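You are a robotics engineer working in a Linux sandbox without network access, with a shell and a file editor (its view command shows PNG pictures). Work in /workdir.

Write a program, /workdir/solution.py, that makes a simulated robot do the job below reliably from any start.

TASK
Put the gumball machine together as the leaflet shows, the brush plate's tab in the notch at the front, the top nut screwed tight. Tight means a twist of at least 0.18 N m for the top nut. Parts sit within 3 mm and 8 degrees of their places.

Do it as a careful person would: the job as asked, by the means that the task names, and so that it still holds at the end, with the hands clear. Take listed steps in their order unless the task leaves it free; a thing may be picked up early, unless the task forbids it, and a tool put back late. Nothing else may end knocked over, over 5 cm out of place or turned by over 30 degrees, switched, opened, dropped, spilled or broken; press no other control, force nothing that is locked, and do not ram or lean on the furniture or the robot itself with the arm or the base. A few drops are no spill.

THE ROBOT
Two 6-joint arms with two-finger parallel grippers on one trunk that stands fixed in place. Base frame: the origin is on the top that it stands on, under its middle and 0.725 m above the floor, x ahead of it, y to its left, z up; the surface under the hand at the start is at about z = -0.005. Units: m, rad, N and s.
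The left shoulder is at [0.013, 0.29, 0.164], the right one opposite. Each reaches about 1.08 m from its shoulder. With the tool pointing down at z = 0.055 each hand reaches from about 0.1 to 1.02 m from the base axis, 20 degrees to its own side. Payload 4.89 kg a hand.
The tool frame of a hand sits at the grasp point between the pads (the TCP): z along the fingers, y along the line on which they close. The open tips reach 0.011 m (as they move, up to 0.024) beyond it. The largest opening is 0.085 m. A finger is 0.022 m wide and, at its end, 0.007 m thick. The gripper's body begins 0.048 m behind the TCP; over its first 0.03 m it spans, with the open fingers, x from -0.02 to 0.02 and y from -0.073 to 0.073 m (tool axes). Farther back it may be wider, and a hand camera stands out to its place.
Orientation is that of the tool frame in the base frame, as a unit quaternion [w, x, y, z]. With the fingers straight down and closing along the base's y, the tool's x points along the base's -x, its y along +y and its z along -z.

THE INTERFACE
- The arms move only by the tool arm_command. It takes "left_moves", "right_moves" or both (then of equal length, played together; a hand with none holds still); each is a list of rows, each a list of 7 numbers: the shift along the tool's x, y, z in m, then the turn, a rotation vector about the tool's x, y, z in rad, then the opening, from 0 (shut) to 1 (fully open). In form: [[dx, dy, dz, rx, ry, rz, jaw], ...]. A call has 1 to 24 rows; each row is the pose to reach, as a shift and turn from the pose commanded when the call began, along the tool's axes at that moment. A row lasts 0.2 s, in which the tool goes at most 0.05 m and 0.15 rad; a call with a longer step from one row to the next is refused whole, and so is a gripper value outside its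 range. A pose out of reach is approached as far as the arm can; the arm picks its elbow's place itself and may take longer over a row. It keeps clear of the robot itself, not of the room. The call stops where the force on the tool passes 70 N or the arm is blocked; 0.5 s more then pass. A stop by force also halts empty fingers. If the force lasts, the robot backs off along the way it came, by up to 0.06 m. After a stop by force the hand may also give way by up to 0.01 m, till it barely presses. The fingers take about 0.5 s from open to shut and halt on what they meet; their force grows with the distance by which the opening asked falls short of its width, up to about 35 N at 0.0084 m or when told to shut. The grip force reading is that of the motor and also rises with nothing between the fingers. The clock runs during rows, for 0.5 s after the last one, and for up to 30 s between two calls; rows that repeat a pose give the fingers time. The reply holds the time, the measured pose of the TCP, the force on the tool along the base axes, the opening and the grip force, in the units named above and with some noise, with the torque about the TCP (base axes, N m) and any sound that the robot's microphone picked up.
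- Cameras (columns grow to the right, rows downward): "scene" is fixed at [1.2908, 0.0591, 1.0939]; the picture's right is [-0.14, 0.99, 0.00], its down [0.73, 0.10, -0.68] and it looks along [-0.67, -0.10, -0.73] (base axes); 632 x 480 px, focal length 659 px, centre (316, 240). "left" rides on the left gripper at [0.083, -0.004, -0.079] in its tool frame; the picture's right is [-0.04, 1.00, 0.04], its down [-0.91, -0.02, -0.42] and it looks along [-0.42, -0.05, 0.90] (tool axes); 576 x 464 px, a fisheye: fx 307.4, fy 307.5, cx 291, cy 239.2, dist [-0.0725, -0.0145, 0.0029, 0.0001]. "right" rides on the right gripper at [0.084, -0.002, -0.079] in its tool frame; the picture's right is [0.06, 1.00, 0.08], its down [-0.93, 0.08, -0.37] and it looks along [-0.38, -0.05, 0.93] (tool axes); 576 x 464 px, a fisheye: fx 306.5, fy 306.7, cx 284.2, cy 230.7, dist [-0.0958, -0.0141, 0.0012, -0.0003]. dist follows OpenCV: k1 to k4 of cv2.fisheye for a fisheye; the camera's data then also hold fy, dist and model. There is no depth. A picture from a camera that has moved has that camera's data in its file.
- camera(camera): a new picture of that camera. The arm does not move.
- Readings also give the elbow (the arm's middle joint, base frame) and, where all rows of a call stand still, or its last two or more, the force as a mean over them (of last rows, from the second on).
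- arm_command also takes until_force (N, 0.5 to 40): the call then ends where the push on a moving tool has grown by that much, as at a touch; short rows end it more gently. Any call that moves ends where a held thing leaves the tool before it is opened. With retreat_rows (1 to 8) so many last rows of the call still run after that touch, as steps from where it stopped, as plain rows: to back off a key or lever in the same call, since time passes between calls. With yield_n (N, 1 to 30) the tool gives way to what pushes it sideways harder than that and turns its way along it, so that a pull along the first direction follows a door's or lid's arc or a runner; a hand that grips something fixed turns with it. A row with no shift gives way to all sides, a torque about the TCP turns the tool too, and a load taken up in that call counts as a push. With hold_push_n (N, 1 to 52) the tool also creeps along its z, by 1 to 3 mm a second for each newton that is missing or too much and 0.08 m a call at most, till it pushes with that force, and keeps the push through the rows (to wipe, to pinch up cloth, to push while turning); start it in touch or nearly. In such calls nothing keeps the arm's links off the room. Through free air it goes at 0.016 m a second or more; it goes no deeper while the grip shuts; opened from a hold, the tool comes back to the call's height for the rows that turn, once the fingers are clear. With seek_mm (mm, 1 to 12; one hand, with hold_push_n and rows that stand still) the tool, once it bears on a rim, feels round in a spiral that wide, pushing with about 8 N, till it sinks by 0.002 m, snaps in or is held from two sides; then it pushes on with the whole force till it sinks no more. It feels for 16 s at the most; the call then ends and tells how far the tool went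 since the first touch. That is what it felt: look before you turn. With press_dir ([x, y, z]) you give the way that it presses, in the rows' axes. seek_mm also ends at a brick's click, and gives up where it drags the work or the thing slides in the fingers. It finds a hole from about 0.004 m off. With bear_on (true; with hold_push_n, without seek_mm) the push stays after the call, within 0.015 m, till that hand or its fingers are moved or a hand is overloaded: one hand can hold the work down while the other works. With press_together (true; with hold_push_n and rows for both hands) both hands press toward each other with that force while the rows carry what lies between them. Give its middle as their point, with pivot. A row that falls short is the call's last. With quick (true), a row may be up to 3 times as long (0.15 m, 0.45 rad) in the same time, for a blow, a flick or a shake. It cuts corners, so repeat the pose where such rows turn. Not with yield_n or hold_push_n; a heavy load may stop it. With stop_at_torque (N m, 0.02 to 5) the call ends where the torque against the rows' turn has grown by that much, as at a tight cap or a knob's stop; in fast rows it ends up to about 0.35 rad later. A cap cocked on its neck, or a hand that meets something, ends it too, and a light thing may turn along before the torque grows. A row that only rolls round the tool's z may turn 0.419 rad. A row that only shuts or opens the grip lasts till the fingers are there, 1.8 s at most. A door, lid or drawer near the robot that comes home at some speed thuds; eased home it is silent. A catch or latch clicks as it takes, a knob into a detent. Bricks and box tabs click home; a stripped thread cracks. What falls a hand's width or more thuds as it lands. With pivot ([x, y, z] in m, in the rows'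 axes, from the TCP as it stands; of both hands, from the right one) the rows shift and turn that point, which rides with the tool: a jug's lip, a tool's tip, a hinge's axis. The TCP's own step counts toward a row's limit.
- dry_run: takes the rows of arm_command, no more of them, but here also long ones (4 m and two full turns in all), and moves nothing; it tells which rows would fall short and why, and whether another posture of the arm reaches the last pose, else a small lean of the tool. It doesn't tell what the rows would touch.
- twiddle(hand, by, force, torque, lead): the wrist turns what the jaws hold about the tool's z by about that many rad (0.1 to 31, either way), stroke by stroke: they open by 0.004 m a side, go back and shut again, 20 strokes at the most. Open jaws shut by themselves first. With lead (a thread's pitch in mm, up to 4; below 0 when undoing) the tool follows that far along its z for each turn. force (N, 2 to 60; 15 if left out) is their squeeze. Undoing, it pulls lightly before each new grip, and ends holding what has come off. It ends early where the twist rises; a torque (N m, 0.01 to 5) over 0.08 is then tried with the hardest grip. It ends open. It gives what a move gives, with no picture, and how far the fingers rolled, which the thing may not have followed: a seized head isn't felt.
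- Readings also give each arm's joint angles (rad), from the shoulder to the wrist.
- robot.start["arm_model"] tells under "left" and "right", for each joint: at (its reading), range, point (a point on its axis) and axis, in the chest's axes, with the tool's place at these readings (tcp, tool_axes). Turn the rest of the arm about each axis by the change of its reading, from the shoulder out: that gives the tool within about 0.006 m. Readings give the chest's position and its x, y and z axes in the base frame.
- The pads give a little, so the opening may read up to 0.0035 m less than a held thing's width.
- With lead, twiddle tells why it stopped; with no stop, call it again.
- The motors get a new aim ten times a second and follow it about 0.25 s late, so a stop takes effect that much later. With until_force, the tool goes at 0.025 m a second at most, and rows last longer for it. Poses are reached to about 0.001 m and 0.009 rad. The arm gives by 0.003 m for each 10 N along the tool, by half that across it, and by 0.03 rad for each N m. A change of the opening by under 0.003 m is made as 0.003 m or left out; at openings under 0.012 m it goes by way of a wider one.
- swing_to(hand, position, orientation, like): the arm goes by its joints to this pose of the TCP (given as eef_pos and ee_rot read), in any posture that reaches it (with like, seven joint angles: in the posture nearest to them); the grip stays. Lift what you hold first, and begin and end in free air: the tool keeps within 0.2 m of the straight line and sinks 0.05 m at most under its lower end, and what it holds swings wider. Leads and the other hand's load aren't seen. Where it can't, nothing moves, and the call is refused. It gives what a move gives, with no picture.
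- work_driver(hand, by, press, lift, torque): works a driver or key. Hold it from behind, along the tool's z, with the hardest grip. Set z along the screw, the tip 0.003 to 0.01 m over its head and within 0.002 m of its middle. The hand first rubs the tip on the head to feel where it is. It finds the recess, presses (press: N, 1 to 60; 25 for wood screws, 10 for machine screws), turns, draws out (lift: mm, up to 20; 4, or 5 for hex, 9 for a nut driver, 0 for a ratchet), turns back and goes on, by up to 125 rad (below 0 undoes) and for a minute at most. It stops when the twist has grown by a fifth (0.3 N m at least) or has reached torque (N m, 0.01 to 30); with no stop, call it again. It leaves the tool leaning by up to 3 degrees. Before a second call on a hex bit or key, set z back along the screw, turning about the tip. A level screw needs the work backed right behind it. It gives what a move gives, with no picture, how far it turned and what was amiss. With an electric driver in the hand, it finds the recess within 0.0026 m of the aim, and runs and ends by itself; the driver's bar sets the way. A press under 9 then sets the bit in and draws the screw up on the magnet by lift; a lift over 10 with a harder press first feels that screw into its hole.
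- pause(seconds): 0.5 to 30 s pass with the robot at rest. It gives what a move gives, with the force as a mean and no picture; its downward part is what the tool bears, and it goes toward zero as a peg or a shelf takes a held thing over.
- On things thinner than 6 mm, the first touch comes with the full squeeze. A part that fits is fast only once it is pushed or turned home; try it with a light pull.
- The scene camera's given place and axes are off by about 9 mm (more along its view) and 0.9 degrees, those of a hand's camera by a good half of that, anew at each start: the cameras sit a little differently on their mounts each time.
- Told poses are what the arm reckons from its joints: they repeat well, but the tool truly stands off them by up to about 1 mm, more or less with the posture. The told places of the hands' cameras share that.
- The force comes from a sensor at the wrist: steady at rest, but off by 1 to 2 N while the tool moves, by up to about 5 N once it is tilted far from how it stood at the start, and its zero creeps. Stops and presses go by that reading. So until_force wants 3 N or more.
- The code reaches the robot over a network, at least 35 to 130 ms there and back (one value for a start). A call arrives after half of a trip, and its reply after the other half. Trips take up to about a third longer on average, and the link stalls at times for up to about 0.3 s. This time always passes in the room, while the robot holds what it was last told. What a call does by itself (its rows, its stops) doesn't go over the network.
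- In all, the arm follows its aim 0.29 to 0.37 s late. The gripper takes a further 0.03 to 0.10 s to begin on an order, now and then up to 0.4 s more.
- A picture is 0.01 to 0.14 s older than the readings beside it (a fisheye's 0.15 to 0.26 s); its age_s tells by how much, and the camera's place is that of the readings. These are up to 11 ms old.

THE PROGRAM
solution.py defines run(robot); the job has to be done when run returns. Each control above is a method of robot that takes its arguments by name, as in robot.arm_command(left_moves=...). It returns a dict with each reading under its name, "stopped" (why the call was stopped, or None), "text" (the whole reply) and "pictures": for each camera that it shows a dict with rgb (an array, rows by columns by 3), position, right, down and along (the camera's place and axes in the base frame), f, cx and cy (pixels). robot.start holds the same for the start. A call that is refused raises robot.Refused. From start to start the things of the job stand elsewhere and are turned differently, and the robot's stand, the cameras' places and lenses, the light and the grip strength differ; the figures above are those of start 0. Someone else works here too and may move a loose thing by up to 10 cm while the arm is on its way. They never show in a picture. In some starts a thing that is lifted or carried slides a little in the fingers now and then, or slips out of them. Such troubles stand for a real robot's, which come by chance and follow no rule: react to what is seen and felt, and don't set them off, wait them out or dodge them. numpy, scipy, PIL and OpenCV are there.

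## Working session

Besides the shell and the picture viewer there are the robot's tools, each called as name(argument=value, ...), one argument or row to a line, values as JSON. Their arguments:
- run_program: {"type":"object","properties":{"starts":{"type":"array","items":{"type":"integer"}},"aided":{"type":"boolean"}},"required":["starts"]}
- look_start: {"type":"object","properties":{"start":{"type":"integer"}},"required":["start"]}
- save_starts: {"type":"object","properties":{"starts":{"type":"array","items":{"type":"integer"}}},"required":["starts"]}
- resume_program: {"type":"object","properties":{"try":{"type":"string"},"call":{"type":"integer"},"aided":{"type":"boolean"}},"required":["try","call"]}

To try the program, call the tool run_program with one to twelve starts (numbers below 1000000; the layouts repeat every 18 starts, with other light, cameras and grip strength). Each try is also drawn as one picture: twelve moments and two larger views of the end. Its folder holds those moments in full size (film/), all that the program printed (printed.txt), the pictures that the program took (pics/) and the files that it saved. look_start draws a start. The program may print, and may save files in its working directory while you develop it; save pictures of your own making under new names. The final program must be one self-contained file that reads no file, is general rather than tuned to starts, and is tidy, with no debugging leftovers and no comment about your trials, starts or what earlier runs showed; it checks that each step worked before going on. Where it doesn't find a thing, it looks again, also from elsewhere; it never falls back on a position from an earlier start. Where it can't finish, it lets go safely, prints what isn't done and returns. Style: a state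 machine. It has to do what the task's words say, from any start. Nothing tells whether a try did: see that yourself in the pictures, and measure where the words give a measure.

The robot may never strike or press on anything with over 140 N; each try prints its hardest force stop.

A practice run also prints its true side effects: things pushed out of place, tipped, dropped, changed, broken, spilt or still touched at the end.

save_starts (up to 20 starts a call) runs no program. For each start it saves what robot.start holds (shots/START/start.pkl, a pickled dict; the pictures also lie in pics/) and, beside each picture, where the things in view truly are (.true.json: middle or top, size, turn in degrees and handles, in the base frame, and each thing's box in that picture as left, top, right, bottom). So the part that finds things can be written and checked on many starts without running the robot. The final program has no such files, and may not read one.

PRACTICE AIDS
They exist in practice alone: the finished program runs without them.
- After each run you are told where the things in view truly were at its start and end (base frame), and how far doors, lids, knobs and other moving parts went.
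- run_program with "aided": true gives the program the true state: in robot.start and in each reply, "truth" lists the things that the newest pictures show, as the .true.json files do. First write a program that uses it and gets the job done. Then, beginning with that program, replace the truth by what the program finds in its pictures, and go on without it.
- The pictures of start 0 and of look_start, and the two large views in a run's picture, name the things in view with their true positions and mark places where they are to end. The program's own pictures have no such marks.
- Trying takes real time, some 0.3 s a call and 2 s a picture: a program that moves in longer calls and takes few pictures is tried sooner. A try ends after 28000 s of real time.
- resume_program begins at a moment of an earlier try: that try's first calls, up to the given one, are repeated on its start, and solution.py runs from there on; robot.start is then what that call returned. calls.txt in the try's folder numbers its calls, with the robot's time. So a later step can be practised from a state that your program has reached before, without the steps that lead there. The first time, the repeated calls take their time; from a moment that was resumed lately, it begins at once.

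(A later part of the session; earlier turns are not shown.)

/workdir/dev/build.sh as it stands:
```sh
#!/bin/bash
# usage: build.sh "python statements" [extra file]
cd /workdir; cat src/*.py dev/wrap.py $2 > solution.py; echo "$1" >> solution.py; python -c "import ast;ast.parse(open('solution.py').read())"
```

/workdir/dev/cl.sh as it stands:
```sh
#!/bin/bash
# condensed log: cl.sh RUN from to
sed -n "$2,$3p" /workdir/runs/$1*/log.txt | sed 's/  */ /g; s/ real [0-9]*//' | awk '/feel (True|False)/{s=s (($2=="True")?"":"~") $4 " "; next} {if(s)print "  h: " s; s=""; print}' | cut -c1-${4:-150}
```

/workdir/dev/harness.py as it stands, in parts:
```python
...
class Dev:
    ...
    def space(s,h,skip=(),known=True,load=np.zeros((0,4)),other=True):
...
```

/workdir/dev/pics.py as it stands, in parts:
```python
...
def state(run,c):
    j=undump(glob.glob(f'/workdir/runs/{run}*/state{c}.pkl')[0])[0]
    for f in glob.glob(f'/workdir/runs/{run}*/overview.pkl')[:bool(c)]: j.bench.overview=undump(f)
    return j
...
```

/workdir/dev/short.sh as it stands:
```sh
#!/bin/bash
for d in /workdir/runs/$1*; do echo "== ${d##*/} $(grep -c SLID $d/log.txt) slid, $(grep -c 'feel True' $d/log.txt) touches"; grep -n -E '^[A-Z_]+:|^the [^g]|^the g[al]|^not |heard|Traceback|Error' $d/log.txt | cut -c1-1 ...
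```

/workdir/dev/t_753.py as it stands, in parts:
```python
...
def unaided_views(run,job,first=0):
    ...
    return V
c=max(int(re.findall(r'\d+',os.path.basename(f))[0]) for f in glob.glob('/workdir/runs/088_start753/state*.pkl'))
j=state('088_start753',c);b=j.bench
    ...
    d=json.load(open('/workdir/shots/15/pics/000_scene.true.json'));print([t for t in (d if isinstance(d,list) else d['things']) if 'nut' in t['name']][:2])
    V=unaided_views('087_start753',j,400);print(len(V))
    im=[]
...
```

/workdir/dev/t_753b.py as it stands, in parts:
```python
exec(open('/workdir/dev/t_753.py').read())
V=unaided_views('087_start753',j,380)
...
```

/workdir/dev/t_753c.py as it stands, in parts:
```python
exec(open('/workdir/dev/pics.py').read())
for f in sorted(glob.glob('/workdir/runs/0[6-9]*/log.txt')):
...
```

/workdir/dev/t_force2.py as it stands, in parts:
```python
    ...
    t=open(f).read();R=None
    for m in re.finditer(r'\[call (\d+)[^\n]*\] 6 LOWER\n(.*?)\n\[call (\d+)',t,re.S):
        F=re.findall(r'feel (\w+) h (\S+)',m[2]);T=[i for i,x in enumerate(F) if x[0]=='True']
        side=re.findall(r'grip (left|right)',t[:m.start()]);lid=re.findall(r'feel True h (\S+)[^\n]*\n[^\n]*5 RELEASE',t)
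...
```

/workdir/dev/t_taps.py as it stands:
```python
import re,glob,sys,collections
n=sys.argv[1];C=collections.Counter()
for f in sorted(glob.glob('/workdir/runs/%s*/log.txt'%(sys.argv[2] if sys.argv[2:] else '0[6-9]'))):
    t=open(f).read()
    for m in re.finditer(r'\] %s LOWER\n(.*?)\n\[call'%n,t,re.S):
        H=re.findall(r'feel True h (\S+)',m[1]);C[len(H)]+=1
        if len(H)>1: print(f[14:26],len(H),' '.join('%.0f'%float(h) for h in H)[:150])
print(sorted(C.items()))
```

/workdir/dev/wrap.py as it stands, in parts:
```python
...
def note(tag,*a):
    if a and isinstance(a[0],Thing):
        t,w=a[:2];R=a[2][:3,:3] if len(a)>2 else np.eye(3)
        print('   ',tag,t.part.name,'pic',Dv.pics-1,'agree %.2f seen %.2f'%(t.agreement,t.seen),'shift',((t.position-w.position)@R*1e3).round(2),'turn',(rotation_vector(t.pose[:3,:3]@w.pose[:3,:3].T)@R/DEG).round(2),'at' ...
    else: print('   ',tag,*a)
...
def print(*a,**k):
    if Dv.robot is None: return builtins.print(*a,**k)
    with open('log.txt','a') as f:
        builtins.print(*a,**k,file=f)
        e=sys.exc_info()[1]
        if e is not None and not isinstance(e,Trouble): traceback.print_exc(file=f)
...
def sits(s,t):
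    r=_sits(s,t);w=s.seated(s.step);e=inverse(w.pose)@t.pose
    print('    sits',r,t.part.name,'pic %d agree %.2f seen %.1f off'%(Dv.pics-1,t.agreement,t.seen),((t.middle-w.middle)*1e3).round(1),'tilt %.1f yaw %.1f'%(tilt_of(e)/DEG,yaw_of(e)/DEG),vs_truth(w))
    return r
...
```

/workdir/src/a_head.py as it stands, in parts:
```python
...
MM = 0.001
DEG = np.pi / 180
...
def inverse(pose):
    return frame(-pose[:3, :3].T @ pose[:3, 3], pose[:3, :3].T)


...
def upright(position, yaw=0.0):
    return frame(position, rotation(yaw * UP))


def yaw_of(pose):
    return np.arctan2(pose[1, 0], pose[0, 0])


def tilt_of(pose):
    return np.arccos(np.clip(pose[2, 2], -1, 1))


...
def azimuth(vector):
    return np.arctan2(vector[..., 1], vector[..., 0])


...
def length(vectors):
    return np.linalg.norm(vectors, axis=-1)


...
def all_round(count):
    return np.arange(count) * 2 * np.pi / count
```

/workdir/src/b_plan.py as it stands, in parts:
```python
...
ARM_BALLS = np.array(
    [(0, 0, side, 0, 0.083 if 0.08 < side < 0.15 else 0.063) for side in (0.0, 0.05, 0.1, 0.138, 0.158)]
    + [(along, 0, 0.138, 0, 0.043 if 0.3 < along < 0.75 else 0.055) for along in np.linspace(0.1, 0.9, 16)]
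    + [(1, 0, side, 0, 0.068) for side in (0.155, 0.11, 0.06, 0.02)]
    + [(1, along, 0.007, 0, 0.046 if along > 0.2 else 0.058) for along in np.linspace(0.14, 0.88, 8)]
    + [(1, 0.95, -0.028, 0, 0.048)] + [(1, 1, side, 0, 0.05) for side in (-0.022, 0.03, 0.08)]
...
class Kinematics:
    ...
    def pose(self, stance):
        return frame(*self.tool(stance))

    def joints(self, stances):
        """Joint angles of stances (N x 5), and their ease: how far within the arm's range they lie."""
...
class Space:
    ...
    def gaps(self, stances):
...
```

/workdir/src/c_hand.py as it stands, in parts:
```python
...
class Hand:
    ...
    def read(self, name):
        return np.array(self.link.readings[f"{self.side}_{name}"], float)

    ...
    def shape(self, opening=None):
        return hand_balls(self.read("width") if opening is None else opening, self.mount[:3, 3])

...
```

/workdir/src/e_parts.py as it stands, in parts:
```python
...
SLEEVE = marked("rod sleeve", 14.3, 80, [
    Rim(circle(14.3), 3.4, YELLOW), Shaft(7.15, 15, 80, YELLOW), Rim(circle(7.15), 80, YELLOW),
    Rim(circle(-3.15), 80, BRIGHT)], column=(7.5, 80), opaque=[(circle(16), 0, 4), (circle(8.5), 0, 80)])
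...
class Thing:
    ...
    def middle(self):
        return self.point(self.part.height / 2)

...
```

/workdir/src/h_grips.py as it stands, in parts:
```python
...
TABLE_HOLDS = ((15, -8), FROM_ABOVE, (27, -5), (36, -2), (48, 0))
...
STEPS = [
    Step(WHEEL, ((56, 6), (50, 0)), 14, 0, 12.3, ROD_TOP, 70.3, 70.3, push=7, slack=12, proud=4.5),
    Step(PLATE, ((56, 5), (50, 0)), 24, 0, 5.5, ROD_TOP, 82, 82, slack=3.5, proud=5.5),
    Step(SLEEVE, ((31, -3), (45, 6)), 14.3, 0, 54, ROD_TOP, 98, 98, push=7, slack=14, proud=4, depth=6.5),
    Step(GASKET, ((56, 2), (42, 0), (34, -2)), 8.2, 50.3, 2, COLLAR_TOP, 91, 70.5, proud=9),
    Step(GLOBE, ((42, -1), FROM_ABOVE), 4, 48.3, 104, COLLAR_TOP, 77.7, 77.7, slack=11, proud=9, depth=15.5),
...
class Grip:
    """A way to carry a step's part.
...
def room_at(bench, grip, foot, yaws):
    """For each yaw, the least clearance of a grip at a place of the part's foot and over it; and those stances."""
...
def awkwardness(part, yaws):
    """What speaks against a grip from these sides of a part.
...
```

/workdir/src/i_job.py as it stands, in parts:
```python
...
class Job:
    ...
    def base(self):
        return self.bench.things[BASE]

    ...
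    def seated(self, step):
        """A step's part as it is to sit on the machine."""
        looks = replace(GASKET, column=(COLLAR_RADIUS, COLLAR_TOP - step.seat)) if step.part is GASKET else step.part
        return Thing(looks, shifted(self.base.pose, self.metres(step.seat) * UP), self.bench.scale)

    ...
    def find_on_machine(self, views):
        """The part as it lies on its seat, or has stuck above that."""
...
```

```bash
cd /workdir && rm -f /tmp/v.png && cat > dev/t_746.py <<'EOF'
src=open('/workdir/dev/t_753.py').read();exec(src[:src.index('c=max')])
def at(run,n,name):
    c=int(re.findall(r'\[call (\d+)[^\n]*\] %d %s'%(n,name),open(f'/workdir/runs/{run}/log.txt').read())[-1]);return state(run,c)
im=[]
for s,n,lo,hi in(('746',0,45,260),('757',4,200,340)):
    j=at('088_start'+s,n,'NEXT');V=[v for v in unaided_views('087_start'+s,j,lo) if v.n<hi];print([v.n for v in V])
    for a,b_,c in zip(V,V[1:],V[2:]):
        if c.n-a.n<=4 and length((a.eye-j.base.position)[:2])<.15:
            t=j.find_on_machine([a,b_,c]);w=j.seated(j.step);e=inverse(w.pose)@t.pose
            if t.agreement>.3: print(a.n,'agree %.2f'%t.agreement,((t.middle-w.middle)*1e3).round(1),'tilt %.1f yaw %.1f'%(tilt_of(e)/DEG,yaw_of(e)/DEG))
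EOF
python dev/t_746.py; grep -n "sits" runs/088_start746/log.txt | head -2; python dev/t_taps.py 0 088; python dev/t_taps.py 4 08
```

```text
[50, 53, 55, 57, 60, 65, 69, 73, 75, 77, 112, 114, 116, 118, 123, 131, 135, 138, 146, 149, 153, 157, 159, 163, 165, 167, 169, 171, 173, 179, 182, 186, 188, 190, 201, 203, 205, 208, 210, 212, 215, 217, 223, 226, 229, 231, 233, 244, 246, 248, 251, 253, 255, 258]
112 agree 0.89 [ 0.6 -0.9 -0. ] tilt 0.4 yaw 11.8
114 agree 0.83 [ 0.5 -1.  -0.4] tilt 0.3 yaw 11.8
201 agree 0.89 [-0.7 -1.7 -0.2] tilt 0.7 yaw -1.3
208 agree 0.89 [-0.6 -1.  -0.8] tilt 0.8 yaw -1.4
229 agree 0.39 [-0.  -1.5 -0.9] tilt 3.3 yaw 1.2
244 agree 0.70 [ 0.3 -0.2 -0.1] tilt 0.8 yaw -1.4
251 agree 0.72 [ 0.1 -1.7 -0.4] tilt 2.5 yaw -1.2
[207, 209, 211, 213, 215, 217, 220, 222, 227, 230, 234, 236, 239, 284, 286, 288, 291, 294, 296, 299, 301, 303, 306, 309, 311, 313, 315, 317, 322, 325, 330, 332, 335]
38:    sits True candy wheel pic 25 agree 0.87 seen 3.0 off [-0.3 -0.6 -0. ] tilt 0.6 yaw 3.1 true-est [-2. -0. -0.] tall -0 yaw 3
65:    sits True brush plate pic 38 agree 0.67 seen 3.0 off [ 0.7 -0.1  0.1] tilt 2.0 yaw 0.1 true-est [ 0. -1. -1.] tall +1 yaw 0
088_start746 12 202 202 202 202 202 202 202 202 202 201 201 70
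[(1, 3), (12, 1)]
080_start692 16 94 93 94 93 93 93 93 93 93 93 93 93 93 93 92 78
080_start696 32 94 95 94 94 94 94 94 94 94 94 94 94 94 94 94 94 94 94 94 94 93 94 93 94 94 94 94 94 94 94 94 94
080_start696 32 96 96 96 96 96 96 95 95 95 96 96 96 96 95 94 94 94 95 96 95 96 96 96 96 95 96 96 95 95 94 95 95
080_start698 7 84 84 84 84 84 83 83
080_start699 32 93 93 93 93 93 93 93 93 93 93 93 93 93 93 93 93 93 93 93 93 93 93 93 93 93 93 93 92 93 93 93 93
080_start699 7 82 82 82 82 82 82 82
080_start706 12 92 92 93 93 93 92 92 93 92 93 93 78
082_start707 3 84 83 78
084_start728 8 93 93 93 93 93 93 93 78
086_start716 6 81 81 81 81 82 81
086_start736 2 84 78
086_start742 6 81 81 81 81 81 81
086_start745 2 93 78
088_start746 6 92 92 92 92 92 77
088_start749 7 84 81 81 82 81 81 81
[(0, 3), (1, 30), (2, 2), (3, 1), (6, 3), (7, 3), (8, 1), (12, 1), (16, 1), (32, 3)]
```

```bash
cd /workdir && dev/build.sh ""
```

```text
(no output)
```

run_program(
  starts=[758,759,760,761,762,763,764,765,766,767,768,769],
  aided=true,
)

```text
start 758: the program ran to its end; ended at 890 s after 362 calls; force stops 0; side effects: none; picture: runs/089_start758/film.png
truly, at the start (base frame, m): candy wheel middle [0.556, -0.26, 0.014], turned 133.0 degrees; brush plate middle [0.311, -0.02, 0.008], turned -138.0 degrees; rod sleeve middle [0.516, -0.037, 0.043], turned -104.0 degrees; gasket middle [0.782, -0.4, 0.003], turned 8.0 degrees; globe middle [0.165, 0.069, 0.062], turned -151.0 degrees; gumball machine lid middle [0.503, -0.401, 0.016], turned 33.0 degrees; top nut middle [0.267, -0.283, 0.012], turned -42.0 degrees; leaflet middle [0.361, -0.572, 0.131], turned 146.0 degrees; gumball machine base middle [0.381, -0.187, 0.124], turned 163.0 degrees
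truly, at the end (base frame, m): candy wheel middle [0.38, -0.193, 0.092], turned 162.0 degrees; brush plate middle [0.384, -0.178, 0.098], turned 163.0 degrees; rod sleeve middle [0.379, -0.193, 0.152], turned -118.0 degrees; gasket middle [0.379, -0.193, 0.081], turned 22.0 degrees; globe middle [0.379, -0.193, 0.148], turned 164.0 degrees; gumball machine lid middle [0.38, -0.194, 0.221], turned 74.0 degrees; top nut middle [0.379, -0.193, 0.251], turned 65.0 degrees; thumb nut middle [-0.123, 0.045, 0.013], turned 24.0 degrees; leaflet middle [-0.391, 0.045, 0.131], turned 139.0 degrees; thumb nut middle [-0.166, 0.089, 0.013], turned 58.0 degrees

start 759: the program ran to its end; ended at 1181 s after 563 calls; force stops 0; side effects: none; picture: runs/089_start759/film.png
truly, at the start (base frame, m): candy wheel middle [0.448, -0.024, 0.009], turned 105.0 degrees; brush plate middle [0.268, -0.093, 0.004], turned 116.0 degrees; rod sleeve middle [0.361, -0.319, 0.036], turned 82.0 degrees; gasket middle [0.667, -0.366, -0.001], turned -10.0 degrees; globe middle [0.151, 0.087, 0.054], turned 31.0 degrees; gumball machine lid middle [0.563, -0.269, 0.011], turned 130.0 degrees; top nut middle [0.141, -0.203, 0.007], turned -49.0 degrees; leaflet middle [0.329, -0.608, 0.121], turned 141.0 degrees; gumball machine base middle [0.366, -0.188, 0.112], turned 162.0 degrees
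truly, at the end (base frame, m): candy wheel middle [0.365, -0.195, 0.082], turned 43.0 degrees; brush plate middle [0.371, -0.18, 0.088], turned 162.0 degrees; rod sleeve middle [0.365, -0.195, 0.138], turned 111.0 degrees; gasket middle [0.366, -0.194, 0.072], turned 14.0 degrees; globe middle [0.366, -0.195, 0.135], turned -25.0 degrees; gumball machine lid middle [0.366, -0.195, 0.203], turned 143.0 degrees; top nut middle [0.365, -0.195, 0.232], turned -116.0 degrees

start 760: the program ran to its end; ended at 848 s after 319 calls; force stops 0; side effects: none; picture: runs/089_start760/film.png
truly, at the start (base frame, m): candy wheel middle [0.716, -0.394, 0.008], turned -66.0 degrees; brush plate middle [0.785, -0.167, 0.003], turned -48.0 degrees; rod sleeve middle [0.495, -0.259, 0.036], turned -133.0 degrees; gasket middle [0.699, -0.649, -0.002], turned 154.0 degrees; globe middle [0.542, 0.045, 0.054], turned -3.0 degrees; gumball machine lid middle [0.555, -0.48, 0.01], turned -31.0 degrees; top nut middle [0.689, -0.059, 0.006], turned 88.0 degrees; gumball machine base middle [0.63, -0.251, 0.113], turned 41.0 degrees; thumb nut middle [0.503, 0.286, 0.007], turned -40.0 degrees; scrap tray middle [0.707, 0.275, 0.007], turned 116.0 degrees; thumb nut middle [0.529, 0.345, 0.007], turned -26.0 degrees
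truly, at the end (base frame, m): candy wheel middle [0.626, -0.247, 0.083], turned -79.0 degrees; brush plate middle [0.637, -0.259, 0.089], turned 41.0 degrees; rod sleeve middle [0.533, -0.283, 0.004], turned -122.0 degrees; gasket middle [0.699, -0.649, -0.002], turned 154.0 degrees; globe middle [0.542, 0.045, 0.054], turned -3.0 degrees; gumball machine lid middle [0.555, -0.48, 0.01], turned -31.0 degrees; top nut middle [0.689, -0.059, 0.006], turned 88.0 degrees; leaflet middle [0.271, -0.487, 0.124], turned 79.0 degrees; gumball machine base middle [0.63, -0.251, 0.113], turned 41.0 degrees

start 761: the program ran to its end; ended at 803 s after 348 calls; force stops 0; side effects: none; picture: runs/089_start761/film.png
truly, at the start (base frame, m): candy wheel middle [0.668, -0.478, 0.012], turned 141.0 degrees; brush plate middle [0.293, -0.071, 0.007], turned 40.0 degrees; rod sleeve middle [0.536, 0.017, 0.038], turned 91.0 degrees; gasket middle [0.685, -0.123, 0.002], turned -39.0 degrees; globe middle [0.151, 0.11, 0.056], turned 91.0 degrees; gumball machine lid middle [0.537, -0.339, 0.014], turned 11.0 degrees; top nut middle [0.251, -0.171, 0.01], turned 138.0 degrees; leaflet middle [0.376, -0.553, 0.137], turned 146.0 degrees; gumball machine base middle [0.393, -0.158, 0.111], turned 164.0 degrees
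truly, at the end (base frame, m): candy wheel middle [0.392, -0.164, 0.082], turned 163.0 degrees; brush plate middle [0.396, -0.148, 0.088], turned 163.0 degrees; rod sleeve middle [0.391, -0.163, 0.136], turned 76.0 degrees; gasket middle [0.393, -0.164, 0.072], turned -37.0 degrees; globe middle [0.392, -0.163, 0.133], turned 47.0 degrees; gumball machine lid middle [0.392, -0.164, 0.198], turned 35.0 degrees; top nut middle [0.392, -0.163, 0.225], turned 16.0 degrees; gumball machine base middle [0.393, -0.158, 0.111], turned 164.0 degrees; leaflet middle [-0.395, 0.054, 0.137], turned 140.0 degrees; thumb nut middle [-0.213, 0.161, 0.012], turned 86.0 degrees; thumb nut middle [-0.16, 0.113, 0.012], turned 31.0 degrees; thumb nut middle [-0.117, 0.075, 0.012], turned 68.0 degrees; clamp plate middle [-0.297, 0.218, 0.006], turned 140.0 degrees

start 762: the program ran to its end; ended at 954 s after 421 calls; force stops 0; side effects: none; picture: runs/089_start762/film.png
truly, at the start (base frame, m): candy wheel middle [0.766, -0.24, 0.008], turned 168.0 degrees; brush plate middle [0.643, 0.028, 0.003], turned -16.0 degrees; rod sleeve middle [0.777, -0.092, 0.034], turned 170.0 degrees; gasket middle [0.573, -0.559, -0.002], turned 88.0 degrees; globe middle [0.666, 0.158, 0.052], turned -12.0 degrees; gumball machine lid middle [0.606, -0.377, 0.01], turned 14.0 degrees; top nut middle [0.443, -0.095, 0.006], turned 174.0 degrees; gumball machine base middle [0.623, -0.177, 0.108], turned 103.0 degrees; thumb nut middle [0.512, 0.372, 0.008], turned -56.0 degrees; leaflet middle [0.291, -0.401, 0.123], turned 91.0 degrees; scrap tray middle [0.664, 0.387, 0.006], turned 75.0 degrees; thumb nut middle [0.523, 0.438, 0.008], turned 44.0 degrees
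truly, at the end (base frame, m): candy wheel middle [0.617, -0.178, 0.078], turned -16.0 degrees; brush plate middle [0.632, -0.174, 0.085], turned 103.0 degrees; rod sleeve middle [0.617, -0.179, 0.133], turned 163.0 degrees; gasket middle [0.618, -0.178, 0.069], turned 106.0 degrees; globe middle [0.616, -0.179, 0.13], turned -45.0 degrees; gumball machine lid middle [0.617, -0.178, 0.196], turned 21.0 degrees; top nut middle [0.617, -0.178, 0.223], turned -146.0 degrees; leaflet middle [0.291, -0.401, 0.123], turned 91.0 degrees

start 763: the program ran to its end; ended at 912 s after 368 calls; force stops 0; side effects: none; picture: runs/089_start763/film.png
truly, at the start (base frame, m): candy wheel middle [0.471, 0.114, 0.008], turned -160.0 degrees; brush plate middle [0.107, 0.06, 0.003], turned -89.0 degrees; rod sleeve middle [0.38, -0.009, 0.034], turned -150.0 degrees; gasket middle [-0.02, -0.168, -0.002], turned -37.0 degrees; globe middle [0.569, 0.221, 0.051], turned -57.0 degrees; gumball machine lid middle [0.207, 0.298, 0.01], turned 108.0 degrees; top nut middle [0.388, 0.221, 0.006], turned -72.0 degrees; scrap tray middle [0.639, 0.536, 0.007], turned 38.0 degrees; thumb nut middle [0.528, 0.587, 0.008], turned -75.0 degrees; thumb nut middle [0.573, 0.626, 0.008], turned -80.0 degrees; thumb nut middle [0.631, 0.674, 0.008], turned -95.0 degrees
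truly, at the end (base frame, m): candy wheel middle [0.268, 0.093, 0.078], turned -138.0 degrees; brush plate middle [0.283, 0.095, 0.084], turned 101.0 degrees; rod sleeve middle [0.269, 0.092, 0.132], turned -133.0 degrees; gasket middle [0.269, 0.093, 0.068], turned -54.0 degrees; globe middle [0.268, 0.092, 0.128], turned -52.0 degrees; gumball machine lid middle [0.268, 0.092, 0.194], turned 92.0 degrees; top nut middle [0.268, 0.092, 0.221], turned 176.0 degrees; gumball machine base middle [0.274, 0.094, 0.107], turned 102.0 degrees

start 764: the program ran to its end; ended at 855 s after 348 calls; force stops 0; side effects: none; picture: runs/089_start764/film.png
truly, at the start (base frame, m): candy wheel middle [0.16, 0.651, 0.004], turned -121.0 degrees; brush plate middle [0.198, 0.315, -0.001], turned -176.0 degrees; rod sleeve middle [0.257, 0.852, 0.031], turned -130.0 degrees; gasket middle [0.159, 0.846, -0.006], turned -106.0 degrees; globe middle [0.158, 0.148, 0.049], turned -172.0 degrees; gumball machine lid middle [0.341, 0.686, 0.006], turned 154.0 degrees; top nut middle [0.342, 0.241, 0.002], turned 67.0 degrees; leaflet middle [0.568, 0.791, 0.122], turned -104.0 degrees; thumb nut middle [0.404, -0.049, 0.004], turned 157.0 degrees; leaflet middle [0.593, -0.246, 0.122], turned -91.0 degrees; thumb nut middle [0.415, -0.099, 0.004], turned -180.0 degrees; thumb nut middle [0.406, -0.164, 0.004], turned 179.0 degrees; clamp plate middle [0.404, -0.273, -0.002], turned -91.0 degrees; scrap tray middle [0.241, -0.058, 0.004], turned -83.0 degrees
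truly, at the end (base frame, m): candy wheel middle [0.265, 0.474, 0.077], turned -109.0 degrees; brush plate middle [0.25, 0.479, 0.083], turned -112.0 degrees; rod sleeve middle [0.264, 0.475, 0.133], turned -139.0 degrees; gasket middle [0.265, 0.475, 0.067], turned -97.0 degrees; globe middle [0.264, 0.474, 0.129], turned -84.0 degrees; gumball machine lid middle [0.265, 0.474, 0.198], turned 146.0 degrees; top nut middle [0.264, 0.474, 0.226], turned -56.0 degrees; gumball machine base middle [0.259, 0.476, 0.107], turned -112.0 degrees

start 765: the program ran to its end; ended at 888 s after 342 calls; force stops 0; side effects: none; picture: runs/089_start765/film.png
truly, at the start (base frame, m): candy wheel middle [0.321, -0.019, 0.006], turned -38.0 degrees; brush plate middle [0.539, -0.08, 0.0], turned 128.0 degrees; rod sleeve middle [0.531, -0.503, 0.035], turned 107.0 degrees; gasket middle [0.701, -0.483, -0.005], turned 106.0 degrees; globe middle [0.203, 0.046, 0.054], turned 154.0 degrees; gumball machine lid middle [0.552, -0.335, 0.008], turned -60.0 degrees; top nut middle [0.26, -0.27, 0.004], turned 37.0 degrees; leaflet middle [0.394, -0.552, 0.118], turned 133.0 degrees; gumball machine base middle [0.408, -0.214, 0.115], turned 140.0 degrees
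truly, at the end (base frame, m): candy wheel middle [0.404, -0.219, 0.083], turned -100.0 degrees; brush plate middle [0.415, -0.207, 0.089], turned 139.0 degrees; rod sleeve middle [0.404, -0.22, 0.142], turned 144.0 degrees; gasket middle [0.404, -0.219, 0.072], turned 139.0 degrees; globe middle [0.404, -0.22, 0.139], turned 111.0 degrees; gumball machine lid middle [0.404, -0.22, 0.211], turned -47.0 degrees; top nut middle [0.404, -0.219, 0.241], turned -63.0 degrees; scrap tray middle [0.071, 0.189, 0.004], turned 122.0 degrees

start 766: the program ran to its end; ended at 1212 s after 518 calls; force stops 0; side effects: none; picture: runs/089_start766/film.png
truly, at the start (base frame, m): candy wheel middle [0.824, -0.325, 0.015], turned -128.0 degrees; brush plate middle [0.696, 0.003, 0.009], turned -176.0 degrees; rod sleeve middle [0.416, -0.477, 0.045], turned -154.0 degrees; gasket middle [0.637, -0.533, 0.004], turned -130.0 degrees; globe middle [0.738, 0.166, 0.065], turned 2.0 degrees; gumball machine lid middle [0.581, -0.351, 0.017], turned -46.0 degrees; top nut middle [0.466, 0.051, 0.013], turned -118.0 degrees; gumball machine base middle [0.623, -0.164, 0.129], turned 32.0 degrees; leaflet middle [0.274, -0.419, 0.135], turned 86.0 degrees; thumb nut middle [0.502, 0.376, 0.013], turned -6.0 degrees
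truly, at the end (base frame, m): candy wheel middle [0.62, -0.159, 0.096], turned 154.0 degrees; brush plate middle [0.629, -0.173, 0.103], turned 33.0 degrees; rod sleeve middle [0.62, -0.158, 0.158], turned -116.0 degrees; gasket middle [0.619, -0.158, 0.084], turned -121.0 degrees; globe middle [0.619, -0.16, 0.154], turned -32.0 degrees; gumball machine lid middle [0.62, -0.159, 0.23], turned -23.0 degrees; top nut middle [0.62, -0.158, 0.261], turned 102.0 degrees; leaflet middle [0.274, -0.419, 0.135], turned 86.0 degrees

start 767: the program ran to its end; ended at 1471 s after 589 calls; force stops 0; side effects: none; picture: runs/089_start767/film.png
truly, at the start (base frame, m): candy wheel middle [0.785, -0.389, 0.013], turned 82.0 degrees; brush plate middle [0.716, -0.132, 0.007], turned 140.0 degrees; rod sleeve middle [0.678, -0.449, 0.041], turned -48.0 degrees; gasket middle [0.583, -0.579, 0.002], turned -88.0 degrees; globe middle [0.623, 0.093, 0.06], turned 6.0 degrees; gumball machine lid middle [0.539, -0.447, 0.015], turned 3.0 degrees; top nut middle [0.619, -0.14, 0.011], turned 78.0 degrees; gumball machine base middle [0.598, -0.25, 0.121], turned 89.0 degrees; thumb nut middle [0.502, 0.285, 0.012], turned 11.0 degrees; scrap tray middle [0.679, 0.296, 0.011], turned 81.0 degrees; leaflet middle [0.288, -0.438, 0.133], turned 94.0 degrees
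truly, at the end (base frame, m): candy wheel middle [0.592, -0.25, 0.089], turned -32.0 degrees; brush plate middle [0.608, -0.25, 0.096], turned 89.0 degrees; rod sleeve middle [0.592, -0.25, 0.149], turned -70.0 degrees; gasket middle [0.592, -0.25, 0.079], turned -56.0 degrees; globe middle [0.592, -0.25, 0.145], turned -16.0 degrees; gumball machine lid middle [0.591, -0.25, 0.217], turned 30.0 degrees; top nut middle [0.591, -0.25, 0.247], turned -6.0 degrees; leaflet middle [0.288, -0.438, 0.133], turned 94.0 degrees; gumball machine base middle [0.598, -0.25, 0.121], turned 89.0 degrees

start 768: the program ran to its end; ended at 899 s after 368 calls; force stops 0; side effects: none; picture: runs/089_start768/film.png
truly, at the start (base frame, m): candy wheel middle [0.253, 0.481, 0.013], turned 106.0 degrees; brush plate middle [0.22, 0.116, 0.008], turned -93.0 degrees; rod sleeve middle [0.359, 0.407, 0.04], turned 86.0 degrees; gasket middle [0.245, 0.655, 0.003], turned -143.0 degrees; globe middle [0.198, -0.024, 0.057], turned 178.0 degrees; gumball machine lid middle [0.42, 0.256, 0.015], turned 175.0 degrees; top nut middle [0.318, 0.195, 0.011], turned -151.0 degrees; leaflet middle [0.562, 0.599, 0.141], turned -85.0 degrees; gumball machine base middle [0.274, 0.303, 0.114], turned -79.0 degrees; thumb nut middle [0.411, -0.24, 0.012], turned 148.0 degrees
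truly, at the end (base frame, m): candy wheel middle [0.281, 0.304, 0.085], turned 41.0 degrees; brush plate middle [0.266, 0.302, 0.091], turned -80.0 degrees; rod sleeve middle [0.28, 0.304, 0.14], turned 69.0 degrees; gasket middle [0.28, 0.305, 0.075], turned 142.0 degrees; globe middle [0.28, 0.304, 0.137], turned -114.0 degrees; gumball machine lid middle [0.279, 0.304, 0.204], turned -171.0 degrees; top nut middle [0.28, 0.304, 0.231], turned 121.0 degrees

start 769: the program ran to its end; ended at 949 s after 378 calls; force stops 0; side effects: none; picture: runs/089_start769/film.png
truly, at the start (base frame, m): candy wheel middle [0.84, -0.054, 0.011], turned -133.0 degrees; brush plate middle [0.806, 0.057, 0.006], turned -89.0 degrees; rod sleeve middle [0.821, -0.338, 0.037], turned 127.0 degrees; gasket middle [0.727, -0.433, 0.001], turned 24.0 degrees; globe middle [0.634, 0.244, 0.055], turned 49.0 degrees; gumball machine lid middle [0.613, -0.285, 0.013], turned -1.0 degrees; top nut middle [0.642, 0.066, 0.009], turned 135.0 degrees; leaflet middle [0.403, -0.401, 0.132], turned 92.0 degrees; thumb nut middle [0.438, 0.446, 0.011], turned 8.0 degrees; gumball machine base middle [0.653, -0.078, 0.111], turned 82.0 degrees; scrap tray middle [0.653, 0.456, 0.009], turned 71.0 degrees; thumb nut middle [0.449, 0.501, 0.011], turned -36.0 degrees
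truly, at the end (base frame, m): candy wheel middle [0.647, -0.077, 0.082], turned 82.0 degrees; brush plate middle [0.663, -0.079, 0.088], turned 83.0 degrees; rod sleeve middle [0.647, -0.077, 0.136], turned 146.0 degrees; gasket middle [0.648, -0.077, 0.072], turned 52.0 degrees; globe middle [0.647, -0.077, 0.133], turned 21.0 degrees; gumball machine lid middle [0.647, -0.077, 0.2], turned 21.0 degrees; top nut middle [0.647, -0.077, 0.227], turned -179.0 degrees; leaflet middle [0.403, -0.401, 0.132], turned 92.0 degrees
```

```bash
cd /workdir && dev/short.sh 089 8; n=$(grep -n "2 CHOOSE" runs/089_start760/log.txt | head -1 | cut -d: -f1); dev/cl.sh 089_start760 $n $((n+32))
```

```text
== 089_start758 2 slid, 15 touches
== 089_start759 0 slid, 83 touches
173:APPROACH: no free way for the left arm
231:LOWER: the top nut does not go down to its seat
294:LOWER: the top nut does not go down to its seat
== 089_start760 0 slid, 4 touches
54:    ! 119 heard: thud
56:CARRY: the brush plate slipped out of the fingers
104:CARRY: the rod sleeve slipped out of the fingers
114:CHOOSE: no hand can stand the rod sleeve up
123:CHOOSE: no hand can stand the rod sleeve up
132:CHOOSE: no hand can stand the rod sleeve up
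141:CHOOSE: no hand can stand the rod sleeve up
150:CHOOSE: no hand can stand the rod sleeve up
== 089_start761 0 slid, 14 touches
== 089_start762 3 slid, 16 touches
172:GRASP: the lid slipped out of the fingers
== 089_start763 0 slid, 17 touches
== 089_start764 2 slid, 15 touches
== 089_start765 1 slid, 13 touches
== 089_start766 2 slid, 28 touches
12:    ! 46 heard: thud
14:SET_DOWN: the candy wheel slipped out of the fingers
145:GRASP: the gasket slipped out of the fingers
196:CARRY: the globe slipped out of the fingers
== 089_start767 2 slid, 19 touches
12:    ! 46 heard: thud
14:SET_DOWN: the candy wheel slipped out of the fingers
238:    ! 423 heard: thud
240:CARRY: the top nut slipped out of the fingers
== 089_start768 0 slid, 15 touches
== 089_start769 1 slid, 18 touches
123:the globe is not where it was
[call 177 t 413] 2 CHOOSE
 grip left (31, -3) 0 yaws 172 518 room 29 
[call 177 t 413] 2 SIGHT
 fit base pic 58 agree 0.78 seen 2.00 shift [0.2 0.8 0.7] yaw -0.1 true-est [-1. -0. 0.] tall -1 yaw -1
[call 184 t 429] 2 APPROACH
 fit rod sleeve pic 59 agree 0.91 seen 1.00 shift [ 0.2 -0.5 0. ] yaw 0.0 true-est [ 0. -0. 2.] tall -1
 fit rod sleeve pic 60 agree 0.82 seen 1.00 shift [-0.3 -0.2 0. ] yaw 0.0 true-est [ 1. -0. 2.] tall -1
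[call 189 t 437] 2 GRASP
 fit rod sleeve pic 61 agree 0.88 seen 0.61 shift [0.1 0.1 0. ] yaw 0.0 true-est [ 0. -0. 2.] tall -1
 hold pic 62 agree 0.83 free 0.87 slide [-0.1 0.1 -0. ] turn [ 0.3 -0. 0.2] true-est [-0. -1. 2.] tall -1
[call 197 t 447] 2 CARRY
 route [[0.49, -0.26, 0.03, -3.28], [0.49, -0.26, 0.03, -3.53], [0.49, -0.26, 0.26, -3.53], [0.63, -0.25, 0.26, -3.53]]
 ! 198 stopped in row 5 (left hand): the held thing left the tool; the commanded pose is now the measured one
CARRY: the rod sleeve slipped out of the fingers
[call 198 t 449] 2 RECOVER
[call 203 t 455] 2 SEEK
 fit base pic 64 agree 0.77 seen 2.00 shift [-1.1 0.7 0.9] yaw 0.1 true-est [-0. -1. 0.] tall -1 yaw -1
 find rod sleeve pic 64 False
 find rod sleeve pic 64 False
 find rod sleeve pic 65 ('0.61', 95.3, array([ 0.5337, -0.2819, 0.0034]), array([ 0.8265, -0.5553, -0.0924]), 'true-est [-1. -1. 1.] tall -39 yaw 2')
 find rod sleeve pic 67 False
 find rod sleeve pic 68 ('0.73', 95.3, array([ 0.5335, -0.2817, 0.0034]), array([ 0.8319, -0.5472, -0.0924]), 'true-est [-0. -1. 1.] tall -39 yaw 1')
[call 218 t 495] 2 CHOOSE
CHOOSE: no hand can stand the rod sleeve up
 grip left (31, -3) 0 yaws 172 518 room 29 
[call 218 t 495] 2 RECOVER
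[call 218 t 495] 2 SEEK
 fit base pic 70 agree 0.80 seen 2.00 shift [ 0.3 -0.3 -0.2] yaw 0.0 true-est [-1. -0. 1.] tall -1 yaw -1
 find rod sleeve pic 70 ('0.71', 95.3, array([ 0.5336, -0.2823, 0.0034]), array([ 0.8253, -0.5571, -0.0924]), 'true-est [-1. -1. 1.] tall -39 yaw 2')
 find rod sleeve pic 70 ('0.71', 95.3, array([ 0.5336, -0.2823, 0.0034]), array([ 0.8253, -0.5571, -0.0924]), 'true-est [-1. -1. 1.] tall -39 yaw 2')
 find rod sleeve pic 72 ('0.74', 95.3, array([ 0.5334, -0.2821, 0.0034]), array([ 0.8298, -0.5503, -0.0924]), 'true-est [-0. -1. 1.] tall -39 yaw 2')
[call 229 t 533] 2 CHOOSE
CHOOSE: no hand can stand the rod sleeve up
```

```bash
cd /workdir && rm -f /tmp/v.png; python dev/pics.py 089_start760 64 65 68; cat > dev/t_760.py <<'EOF'
exec(open('/workdir/dev/pics.py').read())
j=state('089_start760',218);b=j.bench;step=STEPS[2]
t=b.things[SLEEVE];source = upright((*t.middle[:2], b.table), azimuth(t.pose[:3, 2]))
lift = replace(step, part=t.part, low=1.5)
for hand in b.hands:
  for hold in TABLE_HOLDS+((-15,-8),(-30,-5),(-45,0)):
    g=Grip(hand,lift,hold,0)
    room,st=room_at(b,g,source[:3,3],yaw_of(source)+all_round(48));a=awkwardness(t.part,all_round(48))
    k=np.argmax(room-a*1e-6);sp=b.space(hand,[t.part],other=False);sp.in_tool=hand.shape(lift.width*MM+.014)
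    gp=sp.gaps(st[:,k])
    print(hand.side,hold,'best room %.0f'%(room[k]*1e3),'any %.0f'%(room.max()*1e3),'yaw',k*7.5,'ease',hand.arm.joints(st[:,k])[1].round(2),'ball',gp.argmin(1)-len(ARM_BALLS),gp.min(1).round(3))
EOF
python dev/t_760.py; dev/cl.sh 089_start759 166 320
```

```text
left (15, -8) best room -7 any 0 yaw 210.0 ease [0.64 0.64] ball [17  7] [-0.007  0.024]
left (0, -11) best room -18 any -8 yaw 30.0 ease [0.56 0.44] ball [10 16] [-0.018  0.025]
left (27, -5) best room -7 any 0 yaw 210.0 ease [0.55 0.55] ball [17 17] [-0.007  0.029]
left (36, -2) best room -7 any 0 yaw 210.0 ease [0.42 0.42] ball [17 17] [-0.007  0.029]
left (48, 0) best room -8 any -5 yaw 202.5 ease [0.34 0.34] ball [17 -1] [-0.008  0.018]
left (-15, -8) best room -7 any 0 yaw 30.0 ease [0.71 0.69] ball [16 16] [-0.007  0.027]
left (-30, -5) best room -6 any 1 yaw 30.0 ease [0.5 0.5] ball [16 16] [-0.006  0.029]
left (-45, 0) best room -7 any -5 yaw 30.0 ease [0.3 0.3] ball [16 -1] [-0.007  0.02 ]
right (15, -8) best room -10 any 0 yaw 202.5 ease [0.06 0.06] ball [13 17] [-0.01   0.026]
right (0, -11) best room -18 any -8 yaw 30.0 ease [0.41 0.41] ball [10 16] [-0.018  0.025]
right (27, -5) best room -23 any -8 yaw 172.5 ease [0.36 0.36] ball [11 17] [-0.023  0.019]
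right (36, -2) best room -18 any -11 yaw 172.5 ease [0.35 0.35] ball [13 -4] [-0.018 -0.002]
right (48, 0) best room -17 any -12 yaw 165.0 ease [0.13 0.13] ball [13 -5] [-0.017  0.013]
right (-15, -8) best room -7 any 0 yaw 30.0 ease [0.35 0.35] ball [16 16] [-0.007  0.027]
right (-30, -5) best room -21 any -8 yaw 0.0 ease [0.34 0.34] ball [-4 -3] [-0.021  0.007]
right (-45, 0) best room -19 any -12 yaw 345.0 ease [0.18 0.18] ball [12 16] [-0.019  0.018]
 sits True lid pic 90 agree 0.78 seen 3.0 off [ 0. 0.1 -0.3] tilt 0.9 yaw 0.0 true-est [-2. -0. -2.] tall +1
[call 308 t 594] 5 NEXT
[call 308 t 594] 6 CHOOSE
 grip left (0, -11) 0 yaws 292 307 room 70 
[call 308 t 594] 6 SIGHT
 fit lid pic 93 agree 0.79 seen 2.00 shift [-1.6 -0.9 -1.2] yaw 0.0 true-est [-0. 1. -1.] tall +1
[call 315 t 608] 6 APPROACH
APPROACH: no free way for the left arm
[call 315 t 608] 6 RECOVER
[call 315 t 608] 6 SEEK
 fit lid pic 95 agree 0.84 seen 2.00 shift [-0.7 0.2 -0.5] yaw 0.0 true-est [ 0. 1. -1.] tall +1
 find top nut pic 95 ('0.99', 0.0, array([ 0.1419, -0.2029, 0.0089]), array([0., 0., 1.]), 'true-est [-1. -0. -2.] tall -0')
 find top nut pic 95 ('0.99', 0.0, array([ 0.1419, -0.2029, 0.0089]), array([0., 0., 1.]), 'true-est [-1. -0. -2.] tall -0')
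 find top nut pic 97 ('0.94', 0.0, array([ 0.141 , -0.2033, 0.0089]), array([0., 0., 1.]), 'true-est [ 0. 0. -2.] tall -0')
[call 327 t 655] 6 CHOOSE
 grip left (0, -11) 0 yaws 232 247 room 74 
[call 327 t 655] 6 SIGHT
 fit lid pic 100 agree 0.80 seen 2.00 shift [ 0.4 0.3 -1.7] yaw 0.0 true-est [ 0. 0. -0.] tall +1
[call 334 t 668] 6 APPROACH
 fit top nut pic 101 agree 0.95 seen 1.00 shift [1.2 1.3 0. ] yaw 0.0 true-est [-1. -1. -2.] tall -0
 fit top nut pic 102 agree 0.69 seen 1.00 shift [0.1 1.2 0. ] yaw 0.0 true-est [-1. -2. -2.] tall -0
[call 338 t 675] 6 GRASP
 fit top nut pic 103 agree 0.63 seen 2.78 shift [-0.9 -1.4 -1.9] yaw 0.0 true-est [-1. 0. -0.] tall -0
 fit top nut pic 103 agree 0.67 seen 0.76 shift [-0.7 -0.2 0. ] yaw 0.0 true-est [-1. 0. -0.] tall -0
 hold pic 104 agree 0.59 free 0.72 slide [-0. -0.4 -0.5] turn [ 0. 0. -0.] true-est [-1. 1. -0.] tall -0
[call 346 t 684] 6 CARRY
 route [[0.14, -0.2, 0.04, -2.23], [0.14, -0.2, 0.15, -2.23], [0.24, -0.2, 0.15, -2.09], [0.24, -0.2, 0.26, -2.09], [0.36, -0.19, 0.26, -1.96]]
[call 349 t 695] 6 AIM
 hold pic 105 agree 0.53 free 0.62 slide [ 0. -0.2 0.9] turn [-0. -0. -0.] true-est [-0. 0. -0.] tall +1
 fit lid pic 105 agree 0.71 seen 0.79 shift [ 0.1 -0.1 0. ] yaw 0.0 true-est [-0. 0. 0.] tall +1
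 hold pic 106 agree 0.50 free 0.68 slide [-0. -0. -0.4] turn [-0. -0. -0.] true-est [-0. 0. 0.] tall -0
[call 352 t 696] 6 LOWER
 hold pic 107 agree 0.62 free 0.66 slide [ 0. 0.4 -0.1] turn [-0. -0. -0.] true-est [-0. 0. -0.] tall -0
  h: 225.9 224.4 224.7 225.9 226.2 227.4 224.3 226.5 227.4 226.1 227.4 227.4 227.4 227.5 226.9 225.9 226.2 227.8 227.6 227.7 227.7 227.7 227.6 227.7 2
LOWER: the top nut does not go down to its seat
[call 418 t 774] 6 RECOVER
[call 419 t 776] 6 SET_DOWN
 route planner
 hold pic 108 agree 0.56 free 0.72 slide [ 0. -0.1 0.6] turn [-0. 0. -0.] true-est [1. 1. 1.] tall +2
  h: -0.1 
[call 427 t 794] 6 SEEK
 fit lid pic 110 agree 0.71 seen 2.00 shift [ 0.5 -0.3 1. ] yaw 0.0 true-est [-0. -0. -1.] tall +1
 find top nut pic 110 False
 find top nut pic 110 False
 find top nut pic 111 ('0.92', 0.0, array([ 0.1418, -0.2023, 0.0071]), array([0., 0., 1.]), 'true-est [ 0. 0. -0.] tall -0')
 find top nut pic 113 ('0.83', 0.0, array([ 0.142 , -0.2017, 0.0071]), array([0., 0., 1.]), 'true-est [-0. -0. -0.] tall -0')
[call 439 t 829] 6 CHOOSE
 grip left (0, -11) 0 yaws 352 368 room 74 
[call 439 t 829] 6 SIGHT
 fit lid pic 116 agree 0.76 seen 1.99 shift [-0.1 -0.7 0.8] yaw 0.0 true-est [-0. 0. -1.] tall +1
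[call 445 t 840] 6 APPROACH
 fit top nut pic 117 agree 1.00 seen 1.00 shift [-0.1 -1.1 0. ] yaw 0.0 true-est [ 0. 1. -0.] tall -0
 fit top nut pic 118 agree 0.71 seen 1.00 shift [0.4 0.4 0. ] yaw 0.0 true-est [-0. 0. -0.] tall -0
[call 449 t 847] 6 GRASP
 fit top nut pic 119 agree 0.81 seen 2.75 shift [ 0.1 -0.4 -0.6] yaw 0.0 true-est [-1. 1. 1.] tall -0
 fit top nut pic 119 agree 0.54 seen 0.75 shift [ 0.3 -0.1 0. ] yaw 0.0 true-est [-1. 1. 1.] tall -0
 hold pic 120 agree 0.55 free 0.67 slide [-0. 0.1 -0. ] turn [0. 0. 0.] true-est [-1. 0. 1.] tall -0
[call 457 t 856] 6 CARRY
 route [[0.14, -0.2, 0.03, -0.13], [0.14, -0.2, 0.15, -0.13], [0.24, -0.2, 0.15, 0.13], [0.24, -0.2, 0.25, 0.13], [0.36, -0.2, 0.25, 0.13]]
[call 459 t 865] 6 AIM
 hold pic 121 agree 0.63 free 0.74 slide [-0. -0.3 -0.3] turn [ 0. 0. -0.] true-est [-1. 1. 1.] tall -0
 fit lid pic 121 agree 0.71 seen 0.79 shift [ 0. -0. 0.] yaw 0.0 true-est [-0. 0. 1.] tall +1
 hold pic 122 agree 0.52 free 0.67 slide [ 0. 0.3 -0.7] turn [ 0. -0. 0.] true-est [-1. 0. -0.] tall +1
[call 462 t 867] 6 LOWER
 hold pic 123 agree 0.62 free 0.74 slide [0. 0.1 0.7] turn [0. 0. 0.] true-est [-0. 0. 0.] tall -0
  h: 224.5 224.4 224.5 224.3 224.3 224.4 224.3 226.4 226.2 226.5 227.4 227.2 227.4 227.4 227.4 227.3 226.1 226.0 225.9 226.5 227.6 227.7 227.7 227.8 2
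LOWER: the top nut does not go down to its seat
[call 528 t 942] 6 RETRY
[call 529 t 944] 6 SIGHT
 fit lid pic 126 agree 0.67 seen 2.00 shift [1.5 0.4 1.4] yaw 0.0 true-est [ 0. 1. -1.] tall +1
[call 534 t 950] 6 AIM
 hold pic 127 agree 0.55 free 0.74 slide [ 0. -0.2 0.8] turn [ 0. 0. -0.] true-est [-2. 1. 2.] tall +1
 fit lid pic 127 agree 0.67 seen 1.00 shift [-0.1 -0.4 0. ] yaw 0.0 true-est [0. 1. 1.] tall +1
 hold pic 128 agree 0.55 free 0.72 slide [-0. 0.2 -0.3] turn [0. 0. 0.] true-est [-1. 1. 1.] tall +2
[call 537 t 953] 6 LOWER
 hold pic 129 agree 0.56 free 0.73 slide [-0. -0.1 0. ] turn [-0.4 1.1 0. ] true-est [-1. -0. 1.] tall +2
  h: 223.7 
[call 541 t 958] 6 SCREW
  h: 223.1 
[call 546 t 971] 6 TIGHTEN
 twiddle 0.28 14.992 None
 twiddle 0.28 14.992 None
 twiddle 0.28 12.95 the twist at the wrist rose to the torque asked for
 twiddle 0.28 0.0 the twist at the wrist rose to the torque asked for
[call 555 t 1169] 6 INSPECT
 fit lid pic 132 agree 1.00 seen 2.17 shift [-0.4 0.1 1.5] yaw 0.0 true-est [ 0. -0. -1.] tall -0
 sits True top nut pic 132 agree 0.84 seen 3.0 off [-0.6 -0.1 1.4] tilt 0.0 yaw 0.0 true-est [-1. -0. 2.] tall +1
[call 561 t 1175] 6 NEXT
[call 561 t 1175] 7 FINISH
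the gumball machine is put together
```

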